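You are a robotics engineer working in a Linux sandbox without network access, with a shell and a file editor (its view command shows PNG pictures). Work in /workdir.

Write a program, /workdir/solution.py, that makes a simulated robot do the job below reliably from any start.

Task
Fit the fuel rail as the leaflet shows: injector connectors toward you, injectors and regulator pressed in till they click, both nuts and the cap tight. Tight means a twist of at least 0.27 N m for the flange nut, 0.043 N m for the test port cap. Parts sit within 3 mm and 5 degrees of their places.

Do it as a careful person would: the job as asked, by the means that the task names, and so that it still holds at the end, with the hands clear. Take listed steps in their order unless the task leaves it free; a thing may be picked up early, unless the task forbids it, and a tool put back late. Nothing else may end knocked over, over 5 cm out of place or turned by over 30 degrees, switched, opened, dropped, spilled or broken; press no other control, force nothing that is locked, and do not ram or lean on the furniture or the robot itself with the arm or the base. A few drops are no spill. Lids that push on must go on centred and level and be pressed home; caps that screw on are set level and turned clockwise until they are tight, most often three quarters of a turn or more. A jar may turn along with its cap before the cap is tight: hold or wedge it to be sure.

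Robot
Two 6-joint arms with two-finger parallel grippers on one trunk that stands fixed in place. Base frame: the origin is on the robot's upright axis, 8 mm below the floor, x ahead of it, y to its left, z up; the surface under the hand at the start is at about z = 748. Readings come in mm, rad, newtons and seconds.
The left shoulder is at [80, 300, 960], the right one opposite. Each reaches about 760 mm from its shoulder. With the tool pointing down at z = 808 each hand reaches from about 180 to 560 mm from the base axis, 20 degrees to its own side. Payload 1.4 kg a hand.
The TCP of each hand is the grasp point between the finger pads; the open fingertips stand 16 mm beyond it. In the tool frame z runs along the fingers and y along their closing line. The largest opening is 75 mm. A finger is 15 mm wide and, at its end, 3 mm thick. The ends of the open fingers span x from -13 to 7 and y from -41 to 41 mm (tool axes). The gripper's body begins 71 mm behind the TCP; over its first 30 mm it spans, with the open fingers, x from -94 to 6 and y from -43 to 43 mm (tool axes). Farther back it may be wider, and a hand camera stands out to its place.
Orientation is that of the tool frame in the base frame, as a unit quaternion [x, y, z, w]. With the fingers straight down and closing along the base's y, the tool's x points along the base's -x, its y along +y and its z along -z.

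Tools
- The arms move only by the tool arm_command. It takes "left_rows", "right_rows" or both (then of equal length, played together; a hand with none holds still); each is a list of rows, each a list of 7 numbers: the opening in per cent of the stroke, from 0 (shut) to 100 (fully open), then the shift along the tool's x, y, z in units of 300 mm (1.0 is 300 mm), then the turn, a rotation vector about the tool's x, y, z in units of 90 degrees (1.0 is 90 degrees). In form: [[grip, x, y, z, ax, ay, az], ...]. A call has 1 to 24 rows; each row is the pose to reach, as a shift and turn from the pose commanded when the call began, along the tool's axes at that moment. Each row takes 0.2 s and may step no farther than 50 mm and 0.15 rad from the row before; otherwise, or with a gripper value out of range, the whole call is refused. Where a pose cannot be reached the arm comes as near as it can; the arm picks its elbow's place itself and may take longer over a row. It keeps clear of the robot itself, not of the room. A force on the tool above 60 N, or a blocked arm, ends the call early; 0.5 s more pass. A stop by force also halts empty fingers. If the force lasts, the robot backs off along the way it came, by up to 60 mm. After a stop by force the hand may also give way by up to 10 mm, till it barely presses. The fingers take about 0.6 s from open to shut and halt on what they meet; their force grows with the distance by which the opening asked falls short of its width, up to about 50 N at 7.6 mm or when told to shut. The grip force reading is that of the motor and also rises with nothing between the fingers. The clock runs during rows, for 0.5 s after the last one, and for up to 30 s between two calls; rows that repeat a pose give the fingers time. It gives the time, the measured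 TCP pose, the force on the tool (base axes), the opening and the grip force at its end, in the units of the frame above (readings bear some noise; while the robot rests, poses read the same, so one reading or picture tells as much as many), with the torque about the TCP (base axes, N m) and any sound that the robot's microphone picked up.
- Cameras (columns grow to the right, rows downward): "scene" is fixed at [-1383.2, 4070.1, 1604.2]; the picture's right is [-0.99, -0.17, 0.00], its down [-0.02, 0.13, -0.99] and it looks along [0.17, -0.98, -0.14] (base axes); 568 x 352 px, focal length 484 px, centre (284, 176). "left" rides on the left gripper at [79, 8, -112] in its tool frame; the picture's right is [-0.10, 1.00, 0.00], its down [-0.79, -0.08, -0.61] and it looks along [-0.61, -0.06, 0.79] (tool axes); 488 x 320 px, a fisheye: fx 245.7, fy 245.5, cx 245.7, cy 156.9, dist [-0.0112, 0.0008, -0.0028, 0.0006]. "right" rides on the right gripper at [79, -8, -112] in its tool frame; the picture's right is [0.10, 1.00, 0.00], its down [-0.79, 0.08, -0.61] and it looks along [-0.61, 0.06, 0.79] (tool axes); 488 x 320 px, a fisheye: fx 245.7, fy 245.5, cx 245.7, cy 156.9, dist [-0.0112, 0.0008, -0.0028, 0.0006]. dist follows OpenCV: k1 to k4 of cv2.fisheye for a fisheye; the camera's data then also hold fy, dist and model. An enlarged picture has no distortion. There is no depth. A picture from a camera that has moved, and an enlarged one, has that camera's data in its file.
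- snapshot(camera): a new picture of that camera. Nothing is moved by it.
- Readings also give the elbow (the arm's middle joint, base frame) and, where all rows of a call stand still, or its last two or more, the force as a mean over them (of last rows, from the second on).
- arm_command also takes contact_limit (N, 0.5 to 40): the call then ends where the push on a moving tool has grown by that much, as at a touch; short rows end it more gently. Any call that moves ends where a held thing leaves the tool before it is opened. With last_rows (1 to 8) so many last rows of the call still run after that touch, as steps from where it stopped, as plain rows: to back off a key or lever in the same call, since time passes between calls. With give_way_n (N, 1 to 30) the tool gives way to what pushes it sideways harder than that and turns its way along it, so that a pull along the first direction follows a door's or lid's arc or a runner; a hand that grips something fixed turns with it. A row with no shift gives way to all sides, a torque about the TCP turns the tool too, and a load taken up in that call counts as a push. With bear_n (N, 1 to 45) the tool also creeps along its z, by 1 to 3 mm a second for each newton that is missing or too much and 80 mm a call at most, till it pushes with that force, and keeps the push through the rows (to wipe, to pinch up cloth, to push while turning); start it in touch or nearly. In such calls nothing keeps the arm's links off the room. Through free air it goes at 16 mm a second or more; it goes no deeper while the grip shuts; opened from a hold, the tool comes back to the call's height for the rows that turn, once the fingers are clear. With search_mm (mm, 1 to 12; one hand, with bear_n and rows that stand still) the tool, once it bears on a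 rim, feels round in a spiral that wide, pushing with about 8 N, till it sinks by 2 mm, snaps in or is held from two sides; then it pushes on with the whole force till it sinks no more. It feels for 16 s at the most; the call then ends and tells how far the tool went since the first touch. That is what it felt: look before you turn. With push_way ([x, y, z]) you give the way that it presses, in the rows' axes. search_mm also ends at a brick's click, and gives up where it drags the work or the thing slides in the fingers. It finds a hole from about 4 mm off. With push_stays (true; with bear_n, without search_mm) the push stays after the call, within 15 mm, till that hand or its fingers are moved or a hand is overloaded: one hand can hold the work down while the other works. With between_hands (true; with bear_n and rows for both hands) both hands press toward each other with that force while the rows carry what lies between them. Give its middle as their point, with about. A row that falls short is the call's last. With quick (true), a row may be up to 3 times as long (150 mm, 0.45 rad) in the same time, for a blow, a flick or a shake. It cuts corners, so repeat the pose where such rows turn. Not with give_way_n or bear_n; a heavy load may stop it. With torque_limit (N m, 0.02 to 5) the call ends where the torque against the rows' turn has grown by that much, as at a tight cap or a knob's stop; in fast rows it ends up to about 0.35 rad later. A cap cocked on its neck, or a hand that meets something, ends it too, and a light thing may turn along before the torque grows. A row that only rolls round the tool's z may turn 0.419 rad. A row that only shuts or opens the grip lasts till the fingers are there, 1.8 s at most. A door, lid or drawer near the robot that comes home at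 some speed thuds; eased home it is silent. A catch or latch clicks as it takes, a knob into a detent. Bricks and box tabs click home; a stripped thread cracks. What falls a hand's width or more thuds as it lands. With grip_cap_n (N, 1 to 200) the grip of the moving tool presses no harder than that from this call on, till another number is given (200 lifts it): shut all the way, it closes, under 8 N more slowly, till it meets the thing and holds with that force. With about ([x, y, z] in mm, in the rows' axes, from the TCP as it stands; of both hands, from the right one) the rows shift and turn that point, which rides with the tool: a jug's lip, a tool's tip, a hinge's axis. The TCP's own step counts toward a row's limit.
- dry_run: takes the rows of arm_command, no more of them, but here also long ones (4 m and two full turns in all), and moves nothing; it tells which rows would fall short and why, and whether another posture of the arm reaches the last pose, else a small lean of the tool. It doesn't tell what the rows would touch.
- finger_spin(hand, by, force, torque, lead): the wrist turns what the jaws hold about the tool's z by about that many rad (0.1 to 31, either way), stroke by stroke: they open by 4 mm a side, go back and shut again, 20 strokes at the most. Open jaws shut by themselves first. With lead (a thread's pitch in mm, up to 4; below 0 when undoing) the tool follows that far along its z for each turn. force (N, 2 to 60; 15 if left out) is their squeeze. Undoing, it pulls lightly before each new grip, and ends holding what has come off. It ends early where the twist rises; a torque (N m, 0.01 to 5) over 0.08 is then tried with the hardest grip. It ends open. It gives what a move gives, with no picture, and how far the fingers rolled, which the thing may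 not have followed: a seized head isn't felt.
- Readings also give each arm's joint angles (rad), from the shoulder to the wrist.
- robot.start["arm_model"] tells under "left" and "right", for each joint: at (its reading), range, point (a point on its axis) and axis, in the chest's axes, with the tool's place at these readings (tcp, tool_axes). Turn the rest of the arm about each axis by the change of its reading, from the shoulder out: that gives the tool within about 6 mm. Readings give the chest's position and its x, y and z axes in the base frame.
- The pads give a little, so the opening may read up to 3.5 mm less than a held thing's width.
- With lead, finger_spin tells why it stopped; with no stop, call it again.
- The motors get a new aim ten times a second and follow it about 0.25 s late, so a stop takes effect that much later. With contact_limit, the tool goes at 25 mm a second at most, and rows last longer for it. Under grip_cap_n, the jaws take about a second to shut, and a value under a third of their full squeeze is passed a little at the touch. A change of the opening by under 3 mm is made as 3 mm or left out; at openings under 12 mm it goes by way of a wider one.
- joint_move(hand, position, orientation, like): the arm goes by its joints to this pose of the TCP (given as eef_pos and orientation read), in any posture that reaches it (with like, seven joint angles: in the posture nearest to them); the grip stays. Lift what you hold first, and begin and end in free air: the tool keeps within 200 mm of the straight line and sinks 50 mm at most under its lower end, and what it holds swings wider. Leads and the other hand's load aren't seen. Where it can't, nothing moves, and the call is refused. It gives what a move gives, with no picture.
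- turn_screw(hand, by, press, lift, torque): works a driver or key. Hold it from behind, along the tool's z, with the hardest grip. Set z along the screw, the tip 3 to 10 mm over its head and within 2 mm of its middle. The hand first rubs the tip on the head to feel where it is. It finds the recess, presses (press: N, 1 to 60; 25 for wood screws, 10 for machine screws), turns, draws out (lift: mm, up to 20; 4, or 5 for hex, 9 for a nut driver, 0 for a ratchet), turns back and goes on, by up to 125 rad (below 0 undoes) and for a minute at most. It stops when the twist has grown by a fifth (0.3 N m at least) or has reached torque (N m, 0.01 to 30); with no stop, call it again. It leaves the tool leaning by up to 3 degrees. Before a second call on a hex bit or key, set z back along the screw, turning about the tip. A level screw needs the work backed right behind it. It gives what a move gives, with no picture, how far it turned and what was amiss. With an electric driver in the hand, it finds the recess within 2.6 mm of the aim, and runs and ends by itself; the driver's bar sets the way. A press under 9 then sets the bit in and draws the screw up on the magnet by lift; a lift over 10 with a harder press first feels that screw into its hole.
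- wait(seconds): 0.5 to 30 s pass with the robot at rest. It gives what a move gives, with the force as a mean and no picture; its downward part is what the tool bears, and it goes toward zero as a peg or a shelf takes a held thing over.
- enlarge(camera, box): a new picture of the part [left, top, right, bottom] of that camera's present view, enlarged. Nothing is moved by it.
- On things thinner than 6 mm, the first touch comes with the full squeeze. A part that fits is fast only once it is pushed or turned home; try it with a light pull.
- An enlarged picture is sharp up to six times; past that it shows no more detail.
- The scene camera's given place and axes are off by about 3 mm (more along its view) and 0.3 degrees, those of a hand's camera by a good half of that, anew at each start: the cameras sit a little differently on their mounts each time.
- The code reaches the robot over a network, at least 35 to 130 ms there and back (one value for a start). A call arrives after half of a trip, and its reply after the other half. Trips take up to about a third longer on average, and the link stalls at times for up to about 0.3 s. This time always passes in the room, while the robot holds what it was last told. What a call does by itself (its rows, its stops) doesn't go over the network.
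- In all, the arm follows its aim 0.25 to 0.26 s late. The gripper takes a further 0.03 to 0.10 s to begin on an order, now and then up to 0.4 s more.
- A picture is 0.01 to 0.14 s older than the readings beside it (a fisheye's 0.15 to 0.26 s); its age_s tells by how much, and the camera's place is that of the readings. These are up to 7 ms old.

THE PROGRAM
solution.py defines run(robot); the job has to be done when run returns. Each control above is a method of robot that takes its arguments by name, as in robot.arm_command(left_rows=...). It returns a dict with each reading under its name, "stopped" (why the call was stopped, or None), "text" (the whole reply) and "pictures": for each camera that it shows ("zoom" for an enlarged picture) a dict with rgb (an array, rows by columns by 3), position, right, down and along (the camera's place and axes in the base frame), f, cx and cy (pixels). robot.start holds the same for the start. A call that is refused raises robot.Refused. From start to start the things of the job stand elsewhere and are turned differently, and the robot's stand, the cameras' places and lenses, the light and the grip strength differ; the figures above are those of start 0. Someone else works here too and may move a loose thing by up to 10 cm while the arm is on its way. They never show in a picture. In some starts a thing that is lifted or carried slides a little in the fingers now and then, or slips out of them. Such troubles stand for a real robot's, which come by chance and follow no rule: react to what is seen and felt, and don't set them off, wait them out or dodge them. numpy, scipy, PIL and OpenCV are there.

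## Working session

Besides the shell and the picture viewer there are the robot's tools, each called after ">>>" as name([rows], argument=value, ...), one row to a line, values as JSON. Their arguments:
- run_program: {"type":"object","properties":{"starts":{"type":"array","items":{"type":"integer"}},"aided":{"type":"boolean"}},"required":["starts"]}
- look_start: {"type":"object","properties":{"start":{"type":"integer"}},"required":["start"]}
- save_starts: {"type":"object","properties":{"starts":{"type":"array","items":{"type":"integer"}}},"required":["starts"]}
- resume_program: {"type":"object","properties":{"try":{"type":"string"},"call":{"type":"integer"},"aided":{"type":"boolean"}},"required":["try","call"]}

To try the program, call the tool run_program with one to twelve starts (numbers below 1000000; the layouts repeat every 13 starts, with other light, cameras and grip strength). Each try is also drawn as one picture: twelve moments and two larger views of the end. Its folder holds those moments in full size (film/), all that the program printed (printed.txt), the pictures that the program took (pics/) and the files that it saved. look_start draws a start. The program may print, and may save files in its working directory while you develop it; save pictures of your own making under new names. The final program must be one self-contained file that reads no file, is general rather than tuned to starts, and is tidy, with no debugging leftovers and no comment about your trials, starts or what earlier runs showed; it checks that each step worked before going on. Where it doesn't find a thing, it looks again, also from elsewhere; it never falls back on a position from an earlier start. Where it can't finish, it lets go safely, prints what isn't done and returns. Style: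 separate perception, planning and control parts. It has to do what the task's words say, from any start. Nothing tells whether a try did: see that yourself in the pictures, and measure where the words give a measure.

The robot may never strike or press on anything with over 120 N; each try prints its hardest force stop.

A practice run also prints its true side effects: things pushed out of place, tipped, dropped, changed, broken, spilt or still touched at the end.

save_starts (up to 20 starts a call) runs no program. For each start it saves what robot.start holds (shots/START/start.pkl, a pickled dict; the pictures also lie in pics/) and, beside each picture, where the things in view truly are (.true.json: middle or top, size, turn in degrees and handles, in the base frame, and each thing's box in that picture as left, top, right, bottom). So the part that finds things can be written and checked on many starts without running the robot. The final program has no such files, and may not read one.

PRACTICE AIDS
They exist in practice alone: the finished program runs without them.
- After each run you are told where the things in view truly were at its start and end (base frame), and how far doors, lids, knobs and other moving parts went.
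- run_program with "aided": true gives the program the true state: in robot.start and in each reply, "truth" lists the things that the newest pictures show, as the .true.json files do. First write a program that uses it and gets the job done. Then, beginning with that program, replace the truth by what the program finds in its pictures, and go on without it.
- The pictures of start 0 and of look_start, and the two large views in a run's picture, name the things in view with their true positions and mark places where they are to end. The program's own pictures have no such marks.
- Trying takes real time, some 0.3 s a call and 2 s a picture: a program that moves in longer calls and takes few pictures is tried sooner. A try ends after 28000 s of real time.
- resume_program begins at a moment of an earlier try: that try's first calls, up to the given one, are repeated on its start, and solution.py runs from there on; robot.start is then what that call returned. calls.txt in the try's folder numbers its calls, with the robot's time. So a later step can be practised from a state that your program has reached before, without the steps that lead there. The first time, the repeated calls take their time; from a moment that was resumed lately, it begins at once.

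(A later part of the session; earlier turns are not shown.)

```bash
cd /workdir && sed -n '160,215p' src/b_shape.py; cat src/d_vision.py src/e_calibration.py
```

```text
        nearest = np.full(len(points), float(horizon))
        rows = np.flatnonzero((np.abs(points - self.middle) < self.size / 2 + horizon).all(axis=1))
        if not len(rows):
            return nearest
        points, gaps = points[rows], nearest[rows]
        near = ((self.bounds[0] < points.max(axis=0) + horizon)
                & (self.bounds[1] > points.min(axis=0) - horizon)).all(axis=1)
        for box in self.boxes[near[:len(self.boxes)]]:
            x, y, z = (np.abs((points - box[:3]) @ box[6:].reshape(3, 3)) - box[3:6]).T
            outside = np.sqrt(np.maximum(x, 0) ** 2 + np.maximum(y, 0) ** 2 + np.maximum(z, 0) ** 2)
            gaps = np.minimum(gaps, outside + np.minimum(np.maximum(np.maximum(x, y), z), 0))
        for rod in self.rods[near[len(self.boxes):]]:
            offset = points - rod[:3]
            along = offset @ rod[3:6]
            out = np.sqrt(np.maximum(np.einsum('ij,ij->i', offset, offset) - along ** 2, 0)) - rod[6]
            end = np.abs(along) - rod[7]
            outside = np.sqrt(np.maximum(out, 0) ** 2 + np.maximum(end, 0) ** 2)
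            gaps = np.minimum(gaps, outside + np.minimum(np.maximum(out, end), 0))
        nearest[rows] = gaps
        return nearest


class Thing:
    """A shape at a pose, with the job's common size factor."""

    def __init__(self, kind, shape, frame, scale=1.0):
        self.kind, self.shape, self.frame, self.scale = kind, shape, frame, scale

    def at(self, frame):
        return Thing(self.kind, self.shape, frame, self.scale)

    @property
    def place(self):
        return place_of(self.frame)

    @property
    def middle(self):
        return self.point(self.shape.middle)

    @property
    def size(self):
        return self.shape.size * self.scale

    def point(self, local):
        return carry(self.frame, np.asarray(local, float) * self.scale)

    def local(self, points):
        return carry(inverse(self.frame), points) / self.scale

    def first_hit(self, eye, rays):
        return self.shape.first_hit(self.local(eye), rays @ axes_of(self.frame)) * self.scale

    def balls(self):
        balls = self.shape.balls * self.scale
        return np.column_stack([carry(self.frame, balls[:, :3]), balls[:, 3]])



# =============================================================================
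# Perception
# =============================================================================

def edge_directions(image):
    """The sharp edges of an image, as the first two harmonics of their direction."""
    dx, dy = (cv2.Sobel(image, cv2.CV_32F, *order) / 8 for order in ((1, 0), (0, 1)))
    tensor = dot(dx, dx) - dot(dy, dy) + 2j * dot(dx, dy)
    slope = np.sqrt(np.abs(tensor)).astype(np.float32)
    crest = np.maximum(slope - cv2.GaussianBlur(slope, (0, 0), 2), 0)
    strength = crest ** 2 / (crest ** 2 + 0.012 ** 2)
    phase = tensor / (np.abs(tensor) + 1e-12)
    return np.dstack([part(phase ** k) * strength for k in (1, 2) for part in (np.real, np.imag)]).astype(np.float32)


def spread_edges(field, blur):
    field = cv2.GaussianBlur(field, (0, 0), blur) * (0.5 + blur)
    return field / np.maximum(1, length(field) / 1.4)[..., None]


def edge_pattern(run):
    """Weights for edge_directions that pick out edges which run this way."""
    phase = -np.exp(2j * heading(run))
    return np.stack([0.6 * phase.real, 0.6 * phase.imag, 0.4 * (phase ** 2).real, 0.4 * (phase ** 2).imag], axis=-1)


class Picture:
    """One picture with its lens, and the pose at which its camera is believed to be."""

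    def __init__(self, data, camera, hand):
        self.rgb = data['rgb']
        self.focal = np.array([data['f'], data.get('fy', data['f'])])
        self.centre = np.array([data['cx'], data['cy']]) - 0.5
        self.bend = np.array(data['dist']) if 'dist' in data else None
        self.size = np.array(self.rgb.shape[1::-1])
        self.camera = camera
        self.hand = hand
        self._smooth, self._fields = {}, {}

    @property
    def eye(self):
        return place_of(self.camera)

    def repose(self, camera):
        """Moves the picture, and the hand in it, to a better known pose."""
        if self.hand:
            self.hand = self.hand.at(camera @ inverse(self.camera) @ self.hand.frame)
        self.camera = camera

    def _bent(self, angle):
        return angle * np.polyval([*self.bend[::-1], 1], angle ** 2)

    def project(self, points):
        local = (np.asarray(points, float) - self.eye) @ axes_of(self.camera)
        if self.bend is None:
            return self.centre + self.focal * local[..., :2] / np.maximum(local[..., 2:], 1e-3)
        out = np.maximum(length(local[..., :2]), 1e-9)
        angle = np.minimum(np.arctan2(out, local[..., 2]), 1.6)
        return self.centre + self.focal * local[..., :2] * (self._bent(angle) / out)[..., None]

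    def rays(self, pixels):
        flat = (np.asarray(pixels, float) - self.centre) / self.focal
        if self.bend is not None:
            bent = np.maximum(length(flat), 1e-9)
            angle = bent
            for _ in range(3):
                angle = angle + bent - self._bent(angle)
            flat = flat * (np.tan(np.minimum(angle, 1.5)) / bent)[..., None]
        local = np.concatenate([flat, np.ones(flat.shape[:-1] + (1,))], axis=-1)
        return unit(local) @ axes_of(self.camera).T

    def inside(self, pixels, border=2):
        within = np.all((pixels >= border) & (pixels <= self.size - 1 - border), axis=-1)
        if self.bend is not None:
            within &= length((pixels - self.centre) / self.focal) < 1.02
        return within

    def smooth(self, blur):
        """The picture blurred, on a scale on which steps count alike in light and shade."""
        if blur not in self._smooth:
            self._smooth[blur] = np.log(cv2.GaussianBlur(self.rgb.astype(np.float32), (0, 0), blur) + 25)
        return self._smooth[blur]

    def edge_field(self, blur):
        if blur not in self._fields:
            self._fields[blur] = spread_edges(edge_directions(self.smooth(0.7)) * self.unhidden[..., None], blur)
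        return self._fields[blur]

    def tint(self, colour):
        """From 0 to 1, how clearly each pixel has the colour."""
        if colour not in self._fields:
            r, g, b = np.moveaxis(cv2.GaussianBlur(self.rgb.astype(np.float32), (0, 0), 0.7), -1, 0)
            excess = {'green': (g - np.maximum(r, 0.9 * b)) / (g + 15) - 0.14,
                      'red': (r - 1.5 * np.maximum(g, b)) / (r + 15) - 0.15,
                      'dark': 0.3 * (0.8 - np.maximum(r, g) / np.percentile(r, 70)),
                      'brass': (np.minimum(r, 1.25 * g) - 1.3 * b) / (r + 15),
                      'orange': (r - g - b) / (r + 15) - 0.06,
                      'blue': (b - np.maximum(g, 1.4 * r)) / (b + 15) - 0.14}[colour]
            self._fields[colour] = np.clip(excess / 0.14, 0, 1)
        return self._fields[colour]

    def depth(self, others=()):
        """How far the hand or the nearest of the others is, at every fourth pixel; 0 at the rim of the lens."""
        pixels = np.stack(np.meshgrid(*[np.arange(1.5, size, 4) for size in self.size]), axis=-1)
        rays = self.rays(pixels.reshape(-1, 2))
        depth = np.min([thing.first_hit(self.eye, rays) for thing in (self.hand, *others)], axis=0)
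        return (np.minimum(depth, 5000).reshape(pixels.shape[:2]) * self.inside(pixels, 0)).astype(np.float32)

    @cached_property
    def unhidden(self):
        """1 for pixels that show neither the hand nor the rim of the lens, else 0."""
        free = cv2.erode((self.depth() > 1000).astype(np.uint8), np.ones((2, 2)))
        return cv2.resize(free, tuple(self.size), interpolation=cv2.INTER_NEAREST)

    def sample(self, image, pixels):
        count = pixels.size // 2
        flat = np.zeros((count // 256 + 1, 256, 2), np.float32)
        flat.reshape(-1, 2)[:count] = pixels.reshape(-1, 2)
        values = cv2.remap(image, flat, None, cv2.INTER_LINEAR, borderMode=cv2.BORDER_REPLICATE)
        return values.reshape((-1,) + image.shape[2:])[:count].reshape(pixels.shape[:-1] + image.shape[2:])

    def shows(self, pixels):
        return self.inside(pixels) & (self.sample(self.unhidden, pixels) > 0)

    def sees(self, points, others=(), slack=0.8, hand=True):
        """Which points lie in the picture and are hidden neither by the hand nor by others."""
        seen = self.inside(self.project(points))
        for thing in filter(None, (hand and self.hand, *others)):
            rows = np.flatnonzero(seen)
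            offset = points[rows] - self.eye
            seen[rows] = thing.first_hit(self.eye, unit(offset)) > length(offset) - slack
        return seen


class EdgeTrace:
    """The visible edge samples of a thing in one picture, and the picture's edges across them."""

    CONTRAST = 0.035

    def __init__(self, picture, thing, others, pitch):
        """pitch: the wanted distance between samples, in pixels."""
        points, tangents, probes, valid = thing.shape.edge_points(thing.local(picture.eye))
        points, tangents = thing.point(points), tangents @ axes_of(thing.frame).T
        pixels = picture.project(points)
        along = (picture.project(points + 0.01 * tangents) - pixels) * 100
        run = np.cumsum(np.minimum(length(along) * thing.shape.edges[:, 9] * thing.scale / pitch, 1))
        rows = np.flatnonzero(valid & (np.diff(np.floor(run), prepend=0) > 0) & picture.inside(pixels))
        rows = rows[picture.sees(thing.point(probes[rows]), (thing, *others))]
        self.picture, self.rows = picture, rows
        self.points, self.pixels, self.along = points[rows], pixels[rows], unit(along[rows])
        self.normals = self.along[:, ::-1] * [1, -1]
        pull = np.stack([dot(picture.project(self.points + 0.01 * axis) - self.pixels, self.normals)
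                         for axis in (X, Y, Z)], axis=-1) * 100
        self.jacobian = np.hstack([pull, np.cross(self.points - thing.place, pull)])

    def strengths(self, reach, stride=1):
        """Edge strength from 0 to 1 at offsets -reach to reach (in strides) across each sample."""
        if not len(self.rows):
            return np.zeros((0, 2 * reach + 1))
        across = np.arange(-reach - 1, reach + 2)[:, None, None] * self.normals[:, None, None]
        aside = np.array([-1.5, 0, 1.5])[:, None] * self.along[:, None, None]
        grid = self.pixels[:, None, None] + stride * (across + aside)
        colours = self.picture.sample(self.picture.smooth(0.7 * stride), grid)
        middle = colours.mean(axis=2)
        slope = length(middle[:, 2:] - middle[:, :-2]) / 2
        skew = length(colours[:, 1:-1, 2] - colours[:, 1:-1, 0]) / 3
        slope = slope * slope ** 2 / (slope ** 2 + 2 * skew ** 2 + 1e-9)
        return slope / (slope + self.CONTRAST) * self.picture.inside(grid[:, 1:-1, 1])

    def shift_scores(self, shifts, stride):
        """The summed edge strength under the samples for each of some small shifts of the thing."""
        index = np.rint(shifts @ self.jacobian[:, :3].T / stride).astype(int)
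        reach = np.abs(index).max(initial=0)
        return self.strengths(reach, stride)[np.arange(len(self.rows)), index + reach].sum(axis=1)

    def peaks(self, reach, stride=1, keep=4):
        """Offsets in pixels and strengths of the strongest edges across each sample."""
        strength = self.strengths(reach + 1, stride)
        before, middle, after = strength[:, :-2], strength[:, 1:-1], strength[:, 2:]
        top = np.where((middle >= before) & (middle > after), middle, 0)
        fraction = 0.5 * (after - before) / np.maximum(2 * middle - before - after, 1e-9)
        best = np.argsort(-top, axis=1)[:, :keep]
        offsets = best - reach + np.clip(np.take_along_axis(fraction, best, 1), -0.5, 0.5)
        return offsets * stride, np.take_along_axis(top, best, 1)


class Fit:
    """The outcome of matching a thing's edges to pictures."""

    def __init__(self, thing, information, match, count):
        self.thing, self.information, self.match, self.count = thing, information, match, count


def fit_edges(thing, pictures, doubt, others=(), blurs=(4, 2, 1, 1), expected=None, slack=0.001):
    """Moves a thing until its edges lie on those of the pictures.

    doubt is the covariance of its pose about expected (by default where it starts);
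    blurs are the match tolerances in pixels, from coarse to fine;
    slack is by how much each picture's own place may be off.
    """
    expected = thing.frame if expected is None else expected
    stiffness = block_diag(np.linalg.inv(doubt), np.diag(np.repeat(np.broadcast_to(slack, len(pictures)), 3) ** -2.0))
    shifts = np.zeros((len(pictures), 3))
    for blur in blurs:
        stride = max(1, int(round(blur / 2.5)))
        traces = [EdgeTrace(picture, thing.at(shifted(thing.frame, shift)), others, 3 + blur / 2)
                  for picture, shift in zip(pictures, shifts)]
        jacobian = np.vstack([np.hstack([trace.jacobian, np.kron(slot, trace.jacobian[:, :3])])
                              for trace, slot in zip(traces, np.eye(len(traces)))])
        if len(jacobian) < 8:
            return Fit(thing, np.zeros((6, 6)), 0.0, 0)
        found = [trace.peaks(int(np.ceil(3 * blur / stride)), stride) for trace in traces]
        offsets, strengths = (np.vstack(part) for part in zip(*found))
        strayed, step = np.r_[difference(thing.frame, expected), shifts.ravel()], np.zeros(len(stiffness))
        for sigma in blur * np.array([1.2, 1, 1, 0.8, 0.8, 0.7]):
            misses = offsets - (jacobian @ step)[:, None]
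            votes = strengths ** 2 * np.exp(-0.5 * (misses / sigma) ** 2)
            votes /= votes.sum(axis=1, keepdims=True) + 0.08
            weight = votes.sum(axis=1) / (2 * sigma) ** 2
            pull = (votes * offsets).sum(axis=1) / (2 * sigma) ** 2
            information = jacobian.T @ (jacobian * weight[:, None])
            step = np.linalg.solve(information + stiffness, jacobian.T @ pull - stiffness @ strayed)
        thing, shifts = thing.at(nudged(thing.frame, step[:6])), shifts + step[6:].reshape(-1, 3)
    return Fit(thing, information[:6, :6], float(votes.sum(axis=1).mean()), len(jacobian))


def slide_onto_edges(thing, picture, span, others=(), keep=1):
    """The thing shifted square to the line of sight, by up to span, to where its edges match best."""
    sight = unit(thing.place - picture.eye)
    plane = np.stack([square_to(sight), np.cross(sight, square_to(sight))])
    per_mm = picture.focal[0] / length(thing.place - picture.eye)
    stride = max(1, int(np.ceil(span * per_mm / 24)))
    trace = EdgeTrace(picture, thing, others, 3 + 2 * stride)
    if len(trace.rows) < 8:
        return [thing]
    steps = int(np.ceil(span * per_mm / stride))
    grid = np.stack(np.meshgrid(*[np.arange(-steps, steps + 1)] * 2), axis=-1) * stride / per_mm @ plane
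    score = trace.shift_scores(grid.reshape(-1, 3), stride).reshape(grid.shape[:2]).astype(np.float32)
    tops = np.argwhere(score >= cv2.dilate(score, np.ones((3, 3))))
    tops = tops[np.argsort(-score[tuple(tops.T)])[:keep]]
    return [thing.at(shifted(thing.frame, grid[row, column])) for row, column in tops]


def sweep(thing, pictures, places, blur, tile=110.0, samples=60):
    """How well the thing's edges match the pictures when it is shifted to each of many places.

    blur is the match tolerance in mm.  The score is near 0 for a chance match and at most 1.
    """
    total, weight = np.zeros(len(places)), np.zeros(len(places))
    cells, members = np.unique(np.floor(places[:, :2] / tile), axis=0, return_inverse=True)
    for cell in range(len(cells)):
        rows = np.flatnonzero(members.ravel() == cell)
        sample = thing.at(pose(places[rows].mean(axis=0), axes_of(thing.frame)))
        for picture in pictures:
            if not picture.inside(picture.project(sample.middle), -0.3 * picture.size.min()):
                continue
            points, tangents, probes, valid = thing.shape.edge_points(sample.local(picture.eye))
            chosen = np.flatnonzero(valid)[::max(1, len(points) // (3 * samples))]
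            sight = sample.point(probes[chosen]) - picture.eye
            chosen = chosen[sample.first_hit(picture.eye, unit(sight)) > length(sight) - 0.8]
            points, tangents = sample.point(points[chosen]), tangents[chosen] @ axes_of(sample.frame).T
            run = picture.project(points + 0.1 * tangents) - picture.project(points)
            shares = length(run) / length(run).sum()
            pattern = edge_pattern(run) * shares[:, None]
            per_mm = picture.focal[0] / length(sample.middle - picture.eye)
            field = picture.edge_field(float(np.clip(np.round(blur * per_mm), 1, 12)))
            pixels = picture.project(points + (places[rows] - sample.place)[:, None])
            shown = picture.shows(pixels)
            total[rows] += np.einsum('npk,pk,np->n', picture.sample(field, pixels), pattern, shown)
            weight[rows] += shown @ shares
    return total / (weight + 0.3)


def summits(places, scores, apart, count):
    """Indices of the best places that lie some way apart."""
    chosen, scores = [], scores.copy()
    while len(chosen) < count and scores.max(initial=0) > 0:
        chosen.append(int(scores.argmax()))
        scores[length(places - places[chosen[-1]]) < apart] = 0
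    return chosen


def level_grid(low, high, step, z):
    x, y = np.meshgrid(*[np.arange(a, b + 1e-6, step) for a, b in zip(low, high)])
    return np.column_stack([x.ravel(), y.ravel(), np.full(x.size, float(z))])
class ArmModel:
    """Where one arm's fingers and camera truly are for given joint readings.

    Its errors are six joint offsets, a shift of the base and a small step of the tool.
    The readings are about right in position at the posture in which the arm starts.
    What is left over at the place of work is a local shift, found from close pictures.
    """

    PRIOR = np.r_[[1.6 * DEG] * 6, [6.0] * 3, [2.0] * 3, [0.2 * DEG] * 3]
    JOINT_NOISE = np.array([0.05, 0.06, 0.06, 0.07, 0.09, 0.09]) * DEG

    def __init__(self, kinematics, start, mount):
        self.kinematics, self.start, self.mount, self.local = kinematics, start, mount, ORIGIN
        self.set_errors(np.zeros(len(self.PRIOR)))

    def set_errors(self, errors):
        self.errors, self.offsets = errors, errors[:6]
        read, true = (place_of(self.kinematics.forward(self.start + offsets)) for offsets in (0, self.offsets))
        self.shift = errors[6:9] + read - true
        self.flange = nudged(np.eye(4), errors[9:])

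    def tool(self, q):
        return shifted(self.kinematics.forward(q + self.offsets), self.shift + self.local) @ self.flange

    def camera(self, q):
        return self.tool(q) @ self.mount

    def solve(self, tool):
        """The joint readings at true tool poses, and their margin to the arm's limits."""
        q, margin = self.kinematics.solve(shifted(tool @ inverse(self.flange), -self.shift - self.local))
        q = q - self.offsets
        limits = self.kinematics.LIMITS
        room = np.minimum(q - limits[:, 0], limits[:, 1] - q).min(axis=-1)
        return q, np.minimum(margin, room)

    def doubt(self, q, point):
        """Covariance of the pose of a thing at point, seen from the hand, due to the joints' play."""
        jacobian = self.kinematics.jacobian(q + self.offsets)
        at_tool = jacobian @ np.diag(self.JOINT_NOISE ** 2) @ jacobian.T + spread(0.3, 0.03)
        return spread_at(at_tool, point - place_of(self.tool(q)))


def fit_mount(model, q, views):
    """Corrects where the camera sits on the hand, from (picture, opening) pairs of the fingers."""
    seen = model.tool(q)
    for picture, _ in views:
        picture.hand, picture.camera = None, model.camera(q)
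    for step, count, stride in ((0.55, 13, 3), (0.3, 10, 1), (0.2, 8, 1), (0.08, 5, 1)):
        ticks = step * np.arange(-count, count + 1)
        shifts = np.stack(np.meshgrid(ticks, ticks, ticks), axis=-1).reshape(-1, 3)
        traces = [EdgeTrace(picture, Thing('fingers', finger_edges(opening), seen), (), 6 * stride)
                  for picture, opening in views]
        scores = sum(trace.shift_scores(shifts, stride) for trace in traces) / sum(len(t.rows) for t in traces)
        seen = shifted(seen, shifts[scores.argmax()])
    dbg('mount', scores.max())  #dev
    if scores.max() > 0.55:
        model.mount = inverse(seen) @ model.camera(q)
    return scores.max() > 0.55


def find_manifold(picture):
    """Searches the whole table for the manifold; None if it isn't in the picture."""
    places, starts = level_grid((380, -350), (700, 220), 7, 740), []
    for scale in (0.88, 0.99):
        for yaw in np.arange(-24, 25, 4) * DEG:
            guess = make('manifold', pose(axes=rot(2, yaw)), scale)
            scores = sweep(guess, [picture], places, 6, tile=200, samples=120)
            starts += [(scores[i], guess.at(shifted(guess.frame, places[i])))
                       for i in summits(places, scores, 25, 2)]
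    starts.sort(key=lambda start: -start[0])
    fits = [fit_edges(start, [picture], spread(20, 4), blurs=(4, 3, 2, 1.5, 1, 0.7)) for _, start in starts[:8]]
    best = max(fits, key=lambda fit: fit.match * min(1, fit.count / 400))
    return best if best.match > 0.5 and best.count > 400 else None


class Calibration:
    """Finds both arms' errors, and the manifold's pose and size, from sightings of the manifold."""

    def __init__(self, models):
        self.models, self.sightings, self.manifold = models, [], None

    def count(self, side):
        return sum(sighting[0] == side for sighting in self.sightings)

    def sight(self, side, q, pictures):
        """Matches the manifold to the pictures of one stance, the widest first."""
        model, count = self.models[side], self.count(side)
        if count == 0:
            found = find_manifold(pictures[0])
            starts, doubt = ([found.thing] if found else []), spread(10, 2)
        else:
            looseness = max(1 / count ** 1.5, 0.1)
            doubt = spread_at(spread(15 * looseness, 2.5 * looseness), self.manifold.place - pictures[0].eye)
            starts = [self.manifold] + slide_onto_edges(self.manifold, pictures[0], 45 * looseness, keep=2)
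            rough = [fit_edges(start, pictures[:1], doubt, blurs=(3, 2, 1.5, 1, 0.7), expected=self.manifold.frame)
                     for start in starts]
            starts = [max(rough, key=lambda fit: fit.match).thing]
        for start in starts:
            fit = fit_edges(start, pictures, 4 * doubt, blurs=(2, 1.5, 1, 1))
            if fit.match > 0.42 and fit.count > 300:
                covariance = 4 * np.linalg.inv(fit.information) + model.doubt(q, fit.thing.place)
                axes = np.kron(np.eye(2), axes_of(pictures[0].camera))
                weight = np.linalg.cholesky(np.linalg.inv(axes.T @ covariance @ axes)).T
                seen = inverse(pictures[0].camera) @ fit.thing.frame
                self.sightings.append((side, q, pose(place_of(seen) / fit.thing.scale, axes_of(seen)), weight))
                self.manifold = self.manifold or fit.thing
                self._adjust()
                return True
        return False

    def _apply(self, unknowns):
        for index, model in enumerate(self.models.values()):
            model.set_errors(unknowns[5 + 15 * index:20 + 15 * index] * model.PRIOR)
        self.manifold = make('manifold', pose(unknowns[:3], rot(2, unknowns[3] * DEG)), unknowns[4] / 100)

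    def _misses(self, unknowns):
        self._apply(unknowns)
        misses = [unknowns[5:], [(unknowns[2] - 740) / 15, (unknowns[4] - 94) / 8]]
        for side, model in self.models.items():
            if self.count(side):
                _, q, seen, weight = map(np.array, zip(*[s for s in self.sightings if s[0] == side]))
                expected = inverse(model.camera(q)) @ self.manifold.frame
                miss = turned(weight, difference(pose(place_of(seen) * self.manifold.scale, axes_of(seen)), expected))
                misses.append((miss / (1 + dot(miss, miss)[:, None] / 40) ** 0.25).ravel())
        return np.concatenate(misses)

    def _adjust(self):
        manifold = self.manifold
        start = np.r_[manifold.place, heading(axis_of(manifold.frame, 0)) / DEG, 100 * manifold.scale,
                      np.concatenate([model.errors / model.PRIOR for model in self.models.values()])]
        self._apply(least_squares(self._misses, start, method='lm', max_nfev=600).x)
```

```bash
cd /workdir && cat src/f_search.py src/g_planning.py
```

```text
TABLE_LOW, TABLE_HIGH = np.array([180.0, -790.0]), np.array([940.0, 790.0])


class PlanView:
    """The pictures' edges as seen from straight above, sharp for what lies at one height."""

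    STEP, PADDED = 2.0, (900, 500)

    def __init__(self, pictures, z):
        self.places = level_grid(TABLE_LOW, TABLE_HIGH, self.STEP, z)
        self.size = tuple(((TABLE_HIGH - TABLE_LOW) // self.STEP + 1).astype(int)[::-1])
        total, weights = np.zeros(self.size + (4,), np.float32), np.zeros(self.size, np.float32)
        for picture in pictures:
            pixels, sight = picture.project(self.places), picture.eye - self.places
            weight = picture.shows(pixels) * np.clip(sight[:, 2] * 300 ** 2 / length(sight) ** 3, 0, 1) ** 2
            weight = cv2.erode(weight.reshape(self.size).astype(np.float32), np.ones((3, 3)))
            image = picture.sample(picture.smooth(0.7), pixels).reshape(self.size + (3,))
            total += edge_directions(image) * weight[..., None]
            weights += weight
        self.field = spread_edges(total / (weights[..., None] + 0.02), 1.5)
        self.spectrum = fft.rfft2(self.field, self.PADDED, axes=(0, 1))

    def matches(self, thing, height, yaws, allowed, count):
        """The thing at the places and yaws at which its level edges of that height match best."""
        edges = thing.shape.edges
        edges = edges[(np.abs(edges[:, 2] - height) < 1) & (np.abs(edges[:, 5]) < 0.01) & (edges[:, 8] == 0)]
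        best, best_yaw = np.zeros(len(self.places)), np.zeros(len(self.places))
        for yaw in yaws:
            points, run = (part @ rot(2, yaw).T for part in (edges[:, :3] * thing.scale, edges[:, 3:6]))
            template = np.zeros(self.PADDED + (4,), np.float32)
            column, row = np.rint(-points[:, :2] / self.STEP).astype(int).T
            np.add.at(template, (row, column), edge_pattern(run) / len(edges))
            scores = fft.irfft2(np.einsum('ijk,ijk->ij', self.spectrum, fft.rfft2(template, axes=(0, 1))))
            scores = scores[:self.size[0], :self.size[1]].ravel()
            best_yaw[scores > best] = yaw
            best = np.maximum(best, scores)
        rows = np.argsort(-best)[:40000]
        rows = rows[allowed(self.places[rows])]
        return [thing.at(pose(self.places[i] - height * thing.scale * Z, rot(2, best_yaw[i])))
                for i in rows[summits(self.places[rows], best[rows], 12, count)]]


def in_the_way(thing, eye, target, radius=60.0):
    """Whether the thing comes near enough to the line of sight to hide something at the target."""
    return thing.distance(np.linspace(eye, target, 12), 2 * radius).min() < radius


def best_views(pictures, points, others, count):
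    """The pictures that show most of the points, from near and from above."""
    merits = []
    for picture in pictures:
        sight = picture.eye - points.mean(axis=0)
        merits.append(picture.sees(points, others, 3).mean() * (0.3 + unit(sight)[2]) / length(sight))
    return [pictures[i] for i in np.argsort(merits)[::-1][:count] if merits[i] > 0]


def upright_doubt(shift, yaw_deg):
    """Covariance of the pose of a thing that stands on a known surface."""
    return spread((shift, shift, 0.7), (0.2, 0.2, yaw_deg))


def load_of(block):
    """The small parts at their spots on a block."""
    spots = {'seal block': [('seal', spot) for spot in SEAL_SPOTS],
             'parts block': [('spacer', spot) for spot in SPACER_SPOTS] + [('nut', spot) for spot in NUT_SPOTS]
             + [('cap', CAP_SPOT)]}.get(block.kind, [])
    return [make(kind, pose(block.point(spot), axes_of(block.frame)), block.scale) for kind, spot in spots]


def find_standing(kind, pictures, manifold, others):
    """Searches the table for one of the big things; None if it isn't seen."""
    height, colour, rise, least = {
        'seal block': (SEAL_BLOCK_TOP, None, 0, 0.45), 'parts block': (PARTS_BLOCK_TOP, None, 0, 0.45),
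        'rail': (BAR_TOP, 'blue', -6, 0.4), 'driver': (STAND_TOP, 'orange', 75, 0.25), 'leaflet': (0, None, 0, 0.3)}[kind]
    leaflet = kind == 'leaflet'

    def allowed(places):
        local = manifold.local(places)
        behind = (local[:, 0] > PLATE[1][0] + 30) & (np.abs(local[:, 1]) < 350)
        free = np.all([thing.distance(places) > 5 for thing in others], axis=0)
        if colour:
            tint = tint_share(pictures, places + rise * manifold.scale * Z, others, colour)
            free &= tint >= 0.4 * tint.max()
        return free & (behind | (not leaflet))

    plan = PlanView(pictures, manifold.place[2] + height * manifold.scale)
    starts = plan.matches(make(kind, np.eye(4), 0.93 if leaflet else manifold.scale), height,
                          (np.arange(-45, 46, 2) if leaflet else np.arange(0, 360, 3)) * DEG, allowed, 5)
    if leaflet:
        starts = [make(kind, start.frame, scale) for start in starts for scale in (0.88, 0.93, 0.98)]
    else:
        starts += [start.at(start.frame @ pose(axes=rot(2, np.pi))) for start in starts]
    found = []
    for start in starts:
        views = best_views(pictures, start.point(start.shape.edges[::40, :3]), others, 6)
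        if views:
            fit = fit_edges(start, views, upright_doubt(10, 3), others, blurs=(3, 2, 1, 0.8))
            parts = [fit_edges(part, views, upright_doubt(2, 20), blurs=(1.5, 0.8)).match for part in load_of(fit.thing)]
            found.append((min(1, fit.count / 200) * np.mean([fit.match] * (len(parts) + 1) + parts), fit.thing))
    dbg(kind, np.array([f[0] for f in found]))  #dev
    score, thing = max(found, key=lambda pair: pair[0], default=(0, None))
    return thing if score > least else None


def seen_share(pictures, places, others, evidence):
    """The mean of evidence(picture, pixels, distances) over the pictures that show each place."""
    total, count = np.zeros(len(places)), np.zeros(len(places))
    for picture in pictures:
        distances = length(places - picture.eye)
        rows = np.flatnonzero(picture.shows(picture.project(places)) & (distances < 600))
        rows = rows[picture.sees(places[rows], others, hand=False)]
        weight = np.minimum(330 / distances[rows], 1) ** 2
        total[rows] += weight * evidence(picture, picture.project(places[rows]), distances[rows])
        count[rows] += weight
    return total / (count + 0.7)


def tint_share(pictures, places, others, colour):
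    return seen_share(pictures, places, others, lambda picture, pixels, _: picture.sample(
        cv2.GaussianBlur(picture.tint(colour), (0, 0), 3), pixels))


def green_spots(pictures, table, others, count):
    """Places above the table that look green in all pictures, the clearest first."""
    places = []
    for picture in pictures:
        _, _, sizes, middles = cv2.connectedComponentsWithStats((picture.tint('green') > 0.5).astype(np.uint8))
        rays = picture.rays(middles[1:][sizes[1:, 4] > 5])
        rays = rays[rays[:, 2] < -0.2]
        places += [picture.eye + rays * (table + z - picture.eye[2]) / rays[:, 2:] for z in range(8, 130, 3)]
    places = np.vstack(places)
    places = places[((places[:, :2] > TABLE_LOW) & (places[:, :2] < TABLE_HIGH)).all(axis=1)]
    places = places[np.all([thing.distance(places) > 3 for thing in others], axis=0)]
    scores = tint_share(pictures, places, others, 'green')
    dbg('green', scores[summits(places, scores, 30, count)])  #dev
    return places[summits(places, scores - 0.2, 30, count)]


def round_spots(pictures, places, radius, colour, others, count):
    """The places at which a ball of that colour shows best in all pictures."""
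    angles = np.arange(16) * np.pi / 8
    ring = np.column_stack([np.cos(angles), np.sin(angles)])
    pattern = np.column_stack([np.cos(2 * angles), np.sin(2 * angles)]) / len(ring)

    def outline(picture, pixels, distances):
        rim = pixels[:, None] + (radius * picture.focal[0] / distances)[:, None, None] * ring
        tint = picture.sample(picture.tint(colour), (rim + pixels[:, None]) / 2).mean(axis=1)
        return tint * np.maximum(dot(picture.sample(picture.edge_field(1.5)[..., :2], rim), pattern), 0).sum(axis=1)

    places = places[np.all([thing.distance(places) > 0.7 * radius for thing in others], axis=0)]
    scores = seen_share(pictures, places, others, outline)
    dbg('round', scores[summits(places, scores, 1.5 * radius, count)])  #dev
    return places[summits(places, scores, 1.5 * radius, count)]


def attitudes(tilts_deg, turns, rolls=1):
    """Rotations that tip a thing by the tilts toward evenly spaced sides, rolled about its own axis."""
    return np.array([rot(2, 2 * np.pi * turn / count) @ rot(1, tilt) @ rot(2, 2 * np.pi * roll / rolls)
                     for tilt in np.array(tilts_deg) * DEG for count in [max(1, round(turns * np.sin(tilt)))]
                     for turn in range(count) for roll in range(rolls)])


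def settle(starts, pictures, others, merit=lambda fit: fit.match):
    """The best of the edge fits from several starts, with its merit."""
    per_mm = np.mean([picture.focal[0] / length(starts[0].place - picture.eye) for picture in pictures])
    others = [thing for thing in others if any(in_the_way(thing, picture.eye, starts[0].middle) for picture in pictures)]

    def ranked(things, blurs=(3, 2, 1.5, 1, 0.6, 0.4, 0.3)):
        fits = [fit_edges(thing, pictures, spread_at(spread(4, 12), thing.place - thing.middle), others,
                          np.maximum(per_mm * np.array(blurs), 0.8), slack=2.5) for thing in things]
        return sorted(((fit, merit(fit) * min(1, fit.count / 50)) for fit in fits), key=lambda pair: -pair[1])

    best = ranked([fit.thing for fit, _ in ranked(starts, (3, 2, 1.5))[:4]])[0][0].thing
    steps = np.random.default_rng(0).normal(size=(6, 6)) * [2, 2, 2, 0.15, 0.15, 0.15]
    return ranked([best] + [best.at(shifted(turned_about(best.frame, best.middle, rotation(step[3:])), step[:3]))
                            for step in steps])[0]


def green_pixels(picture, spot, others):
    """Some of the green pixels round a spot that belong to none of the others."""
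    pixels = 4 * np.argwhere(picture.tint('green')[::4, ::4] > 0.7)[:, ::-1]
    pixels = pixels[length(np.cross(picture.rays(pixels), spot - picture.eye)) < 35]
    for thing in others:
        if thing.kind == 'injector':
            pixels = pixels[length(np.cross(picture.rays(pixels), thing.point(INJECTOR_CORE[2]) - picture.eye)) > 22]
    return pixels[::len(pixels) // 40 + 1]


def pose_injector(spot, pictures, scale, others):
    """The injector whose green part is at the spot, from its colours and then its edges."""
    depths = [picture.depth(others) for picture in pictures]
    greens = [green_pixels(picture, spot, others) for picture in pictures]
    floor = others[0].place[2]

    def colours(frames):
        spine = placed(frames, ring_points(0, range(3, 78, 6), 1) * scale)
        gaps = np.minimum(others[0].distance(spine.reshape(-1, 3), 5).reshape(len(frames), -1), spine[..., 2] - floor)
        total = np.minimum(gaps - 2, 0).sum(axis=-1) / 20
        for picture, green in zip(pictures, greens):
            pixels = picture.project(placed(frames, INJECTOR_CORE * scale))
            misses = length(pixels[:, None] - green[:, None]).min(axis=-1) * length(spot - picture.eye) / picture.focal[0]
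            total -= np.clip((misses / scale - 12) / 5, 0, 1).sum(axis=-1) / (len(green) + 1) / len(pictures)
        for colour, points, weight in (('green', INJECTOR_GREEN, 0.6), ('red', INJECTOR_RED, 0.3),
                                       ('dark', INJECTOR_DARK, 0.3)):
            points = placed(frames, points * scale)
            for picture, depth in zip(pictures, depths):
                pixels = picture.project(points)
                hidden = ~picture.inside(pixels) | (picture.sample(depth, pixels / 4) < length(points - picture.eye) - 2)
                hidden |= (colour != 'green') & (picture.sample(picture.tint('green'), pixels) > 0.5)
                tint = np.where(hidden, 0.4, picture.sample(picture.tint(colour), pixels))
                total += weight * tint.mean(axis=-1) / len(pictures)
        return total

    def unlike(frames, scores, apart, count):
        marks = (axes_of(frames) @ [[0, -0.7], [0, 0], [1, 0]]).reshape(-1, 6)
        return frames[summits(marks, scores + 9, apart, count)]

    middle = pose(-INJECTOR_GREEN.mean(axis=0) * scale)
    frames = pose(spot, attitudes(np.arange(0, 181, 15), 24, 12))
    frames = unlike(frames, colours(frames @ middle), 0.5, 70)
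    random = np.random.default_rng(0)
    for size in (1.5, 1.2, 1, 0.8, 0.6, 0.4, 0.3):
        steps = random.normal(size=(40 * len(frames), 6)) * size * [2.5, 2.5, 2.5, 0.1, 0.1, 0.1]
        steps[:len(frames)] = 0
        trials = nudged(np.tile(frames, (40, 1, 1)), steps)
        scores = colours(trials @ middle).reshape(40, -1)
        frames = trials.reshape(40, -1, 4, 4)[scores.argmax(axis=0), np.arange(len(frames))]
    starts = [make('injector', frame @ middle, scale) for frame in unlike(frames, scores.max(axis=0), 0.4, 12)]
    return settle(starts, pictures, others, lambda fit: (2 * fit.match + colours(fit.thing.frame[None])[0]) / 3)


def pose_round(kind, spot, pictures, scale, others):
    """The turned part whose middle is near the spot, however it lies."""
    ticks = np.arange(-6, 7, 3.0)
    shifts = np.stack(np.meshgrid(ticks, ticks, ticks), axis=-1).reshape(-1, 3)
    starts = []
    for axes in attitudes((0, 75, 90, 105, 180) if kind == 'regulator' else (0, 90, 180), 20):
        guess = make(kind, pose(spot, axes) @ pose(-SHAPES[kind].middle * scale), scale)
        scores = sweep(guess, pictures, guess.place + shifts, 2, tile=1e4, samples=40)
        starts.append((scores.max(), guess.at(shifted(guess.frame, shifts[scores.argmax()]))))
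    starts.sort(key=lambda start: -start[0])
    return settle([start for _, start in starts[:6]], pictures, others)


def measure(thing, pictures, focus, doubt, others, trust=0.1):
    """Fits a thing to close pictures.

    doubt is the covariance of its pose at the point focus; trust is what the pictures count
    against it, given that the errors of neighbouring edges go together.
    """
    per_mm = np.mean([picture.focal[0] / length(focus - picture.eye) for picture in pictures])
    others = [other for other in others if any(in_the_way(other, picture.eye, focus, 110) for picture in pictures)]
    span = 2.5 * np.sqrt(np.diag(doubt)[:3].max())
    doubt = spread_at(doubt, thing.place - focus)
    blurs = np.maximum(per_mm * np.array([1.0, 0.7, 0.45, 0.3, 0.2, 0.15]), 1)
    starts = []
    for yaw in (0, 20, -20) if thing.kind == 'nut' and doubt[5, 5] > (10 * DEG) ** 2 else (0,):
        slid = [thing.at(thing.frame @ pose(axes=rot(2, yaw * DEG)))]
        for picture in (pictures[0], pictures[-1])[:len(pictures)]:
            slid += slide_onto_edges(slid[len(slid) > 1], picture, span, others, keep=3)
        starts += slid
    slack = [0.001 if length(picture.eye - pictures[0].eye) < 5 else 0.15 for picture in pictures]
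    fits = [fit_edges(start, pictures, doubt * np.sqrt(trust), others, blurs[:4], thing.frame, slack) for start in starts]
    fits = [fit_edges(fit.thing, pictures, doubt * trust, others, blurs[3:], thing.frame, slack) for fit in fits]
    strays = [difference(fit.thing.frame, thing.frame) for fit in fits]
    merits = [fit.match * min(1, fit.count / 40) - 0.008 * stray @ np.linalg.solve(doubt, stray)
              for fit, stray in zip(fits, strays)]
    return fits[int(np.argmax(merits))]
# =============================================================================
# Planning
# =============================================================================

JOINT_REACH = np.array([450.0, 450.0, 350.0, 240.0, 170.0, 90.0])    # mm of travel that a rad stands for
JOINT_MARGIN = 0.06
TRUNK_EDGE = np.array([160.0, 882.0])    # x and z of the front edge of the plate that the arms stand on


class World:
    """What is known to be on the table."""

    def __init__(self):
        self.things, self.manifold = [], None

    @property
    def table(self):
        return self.manifold.place[2]

    @property
    def scale(self):
        return self.manifold.scale

    def of_kind(self, *kinds):
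        return [thing for thing in self.things if thing.kind in kinds]

    def without(self, *left_out):
        return [self.manifold] + [thing for thing in self.things if not any(thing is other for other in left_out)]

    def solids(self, *left_out):
        return [thing for thing in self.without(*left_out) if thing.kind != 'unknown']

    def ground(self, points):
        """The points dropped onto the table, the manifold or a block."""
        eye = np.array([500.0, 0.0, 1e5])
        rays = unit(np.column_stack([points[:, :2], np.full(len(points), self.table)]) - eye)
        hits = [thing.first_hit(eye, rays) for thing in [self.manifold] + self.of_kind('seal block', 'parts block')]
        return np.column_stack([points[:, :2], np.maximum(eye[2] + np.min(hits, axis=0) * rays[:, 2], self.table)])

    def rested(self, thing):
        """The thing raised or lowered a little, so that it rests on what is under it."""
        points = thing.point(thing.shape.edges[thing.shape.edges[:, 8] == 0, :3])
        heights = points[:, 2] - self.ground(points)[:, 2]
        lowest = heights[heights > -9].min(initial=10)
        return thing.at(shifted(thing.frame, -lowest * (lowest < 10) * Z))

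    def clearance(self, balls, things, horizon=25.0):
        """The least gap between each set of balls (..., n, 4) and the table, the trunk or the things."""
        flat = balls.reshape(-1, 4)
        gaps = np.minimum(flat[:, 2] - self.table, length(np.maximum(flat[:, ::2] - TRUNK_EDGE, 0)))
        reach = horizon + flat[:, 3].max(initial=0)
        for thing in things:
            offset = flat[:, :3] - thing.middle
            rows = np.flatnonzero(np.einsum('ij,ij->i', offset, offset) < (length(thing.size) / 2 + reach) ** 2)
            if len(rows):
                gaps[rows] = np.minimum(gaps[rows], thing.distance(flat[rows, :3], reach))
        return np.minimum((gaps - flat[:, 3]).reshape(balls.shape[:-1]).min(axis=-1), horizon)


def arm_balls(model, q, tool_balls):
    """The bulk of the forearm and wrist, and of balls that ride with the tool."""
    joints = model.kinematics.chain(q + model.offsets)[1] + model.shift
    elbow, knuckle, centre = (joints[..., k, None, :] for k in (2, 3, 4))
    links = np.concatenate([elbow + np.linspace(0.4, 1, 4)[:, None] * (knuckle - elbow), centre], axis=-2)
    links = np.concatenate([links, np.full(links.shape[:-1] + (1,), 48.0)], axis=-1)
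    return np.concatenate([links, placed(model.tool(q), tool_balls)], axis=-2)


def arm_as_thing(model, q, tool_balls, margin):
    """One arm as an obstacle to the other."""
    shoulder, elbow = model.kinematics.chain(q)[1][1:3]
    shape = Shape()
    for *centre, radius in np.vstack([np.linspace([*shoulder, 55], [*elbow, 55], 4), arm_balls(model, q, tool_balls)]):
        shape.rod(centre, Z, radius + margin, -radius - margin, radius + margin)
        shape.lathe(centre, Z, [(0, -radius, ''), (radius, -radius / 2, ''), (radius, radius / 2, ''), (0, radius, '')])
    return Thing('arm', shape, np.eye(4))


def travel_length(a, b):
    return length((b - a) * JOINT_REACH)


class Router:
    """Finds free ways for one arm with the balls that ride with its tool."""

    def __init__(self, world, model, things, tool_balls):
        self.world, self.model, self.things, self.tool_balls = world, model, things, tool_balls

    def gaps(self, q):
        gaps = self.world.clearance(arm_balls(self.model, q, self.tool_balls), self.things)
        return np.where(place_of(self.model.tool(q))[..., 0] > 190, gaps, -1.0)

    @staticmethod
    def _free(a, b, ends):
        """The wanted gap shrinks toward the ends of the way to the gaps that these have."""
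        q = np.linspace(a, b, int(travel_length(a, b) / 9) + 2)
        spans = np.array([travel_length(end, q) for end, _, _ in ends])
        wanted = np.minimum(np.min([gap - 1 + 0.12 * span for (_, gap, _), span in zip(ends, spans)], axis=0), 16)
        for stride in (5, 1):
            for (_, _, router), span in zip(ends, spans):
                rows = np.flatnonzero(span <= 3 * spans.min(axis=0))[::stride]
                if len(rows) and (router.gaps(q[rows]) < wanted[rows]).any():
                    return False
        return True

    def route(self, start, goal, arriving):
        """Joint readings to pass from start to goal; None if no way is found.

        arriving is the router for the opening that the fingers take halfway.
        """
        ends = [(q, float(router.gaps(q)), router) for q, router in ((start, self), (goal, arriving))]
        if self._free(start, goal, ends):
            return [goal]
        exits = [self._exits(q, ends) for q in (start, goal)]
        ways = [[a, b] for a in exits[0] for b in exits[1]]
        ways += [[a, self._raised((a + b) / 2, lift), b] for a, b in ways[:12] for lift in (60, 130)]
        ways += [[a, self._hub((a + b) / 2), b] for a in exits[0] for b in exits[1]]
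        ways = [way for way in ways if all(q is not None for q in way)]
        ways.sort(key=lambda way: sum(map(travel_length, [start] + way, way + [goal])))
        for way in ways[:250]:
            if all(self._free(a, b, ends) for a, b in zip(way, way[1:])):
                return way + [goal]
        return None

    def _exits(self, q, ends):
        """The posture itself, and postures in freer air to which it has a straight way."""
        tool = self.model.tool(q)
        inward = unit((self.model.kinematics.base - place_of(tool)) * [1, 1, 0])
        ways = [Z, -axis_of(tool), unit(Z + inward), unit(Z - axis_of(tool)), inward]
        options, margin = self.model.solve(shifted(tool, np.array([d * way for d in (35, 80, 150) for way in ways])))
        return [q] + [option for option in options[margin > 0.03] if self._free(q, option, ends)]

    def _raised(self, q, lift):
        raised, margin = self.model.solve(shifted(self.model.tool(q), lift * Z))
        return raised if margin > 0.03 else None

    @staticmethod
    def _hub(q):
        """A drawn-in, high posture facing the same way."""
        return np.array([q[0], 0.1, -0.15, 1.05, q[4] / 2, q[5]])


def camera_poses(target, distances, aims):
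    """Camera poses all round a target that put it at the given angles above the picture's middle."""
    grid = np.meshgrid(np.arange(0, 360, 22.5) * DEG, np.array([25, 38, 50, 62, 74, 86]) * DEG, distances,
                       np.arange(0, 360, 22.5) * DEG, aims, indexing='ij')
    azimuth, elevation, distance, roll, aim = (values.ravel() for values in grid)
    axes = rot(2, azimuth) @ rot(1, np.pi / 2 + elevation) @ rot(2, roll)
    return pose(target - distance[:, None] * axes[..., 2], axes @ rot(0, -aim))


def plan_view(router, start, points, distances, earlier=(), steepness=0.0):
    """Joint readings from which the camera sees most of the points, unlike the earlier camera poses.

    Returns them with their merit, or None.
    """
    model, target = router.model, points.mean(axis=0)
    cameras = camera_poses(target, distances, (0.2, 0.36))
    q, margin = model.solve(cameras @ inverse(model.mount))
    rows = np.flatnonzero((margin > 2 * JOINT_MARGIN) & (np.abs(q[:, 0]) < 1.3))
    if not len(rows):
        return None
    cameras, q = cameras[rows], q[rows]
    eyes, members = np.unique(np.round(place_of(cameras)), axis=0, return_inverse=True)
    seen = np.ones((len(eyes), len(points)), bool)
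    for eye, row in zip(eyes, seen):
        for thing in router.things:
            if length(np.cross(thing.middle - eye, unit(target - eye))) < length(thing.size) / 2 + 60:
                row &= thing.first_hit(eye, unit(points - eye)) > length(points - eye) - 1
    local = (points - place_of(cameras)[:, None]) @ axes_of(cameras)
    sideways, upward = np.arctan2(local[..., 0], local[..., 2]), -np.arctan2(local[..., 1], local[..., 2])
    framed = (np.abs(sideways) < 0.85) & (upward < 0.6) & ((upward > 0.05) | (np.abs(sideways) < 0.2) & (upward > -0.2))
    shown = (seen[members.ravel()] & framed).mean(axis=1)
    sight = unit(target - place_of(cameras))
    merit = 2 * shown - travel_length(start, q) / 2500 - length(target - place_of(cameras)) / 900
    merit = merit - steepness * sight[:, 2]
    if len(earlier):
        earlier = np.array(earlier)
        parallax = angle_between(sight[:, None], target - place_of(earlier)).min(axis=1)
        twist = angle_between(axis_of(cameras, 0)[:, None], axis_of(earlier, 0)).min(axis=1)
        merit = merit + 1.5 * np.minimum(parallax, 0.7) + 0.3 * np.minimum(twist, 0.7)
    order = np.argsort(-merit)
    order = order[shown[order] > 0.25]
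    for chunk in np.array_split(order, len(order) // 60 + 1):
        free = chunk[router.gaps(q[chunk]) > 18] if len(chunk) else chunk
        if len(free):
            return q[free[0]], merit[free[0]]
    return None
```

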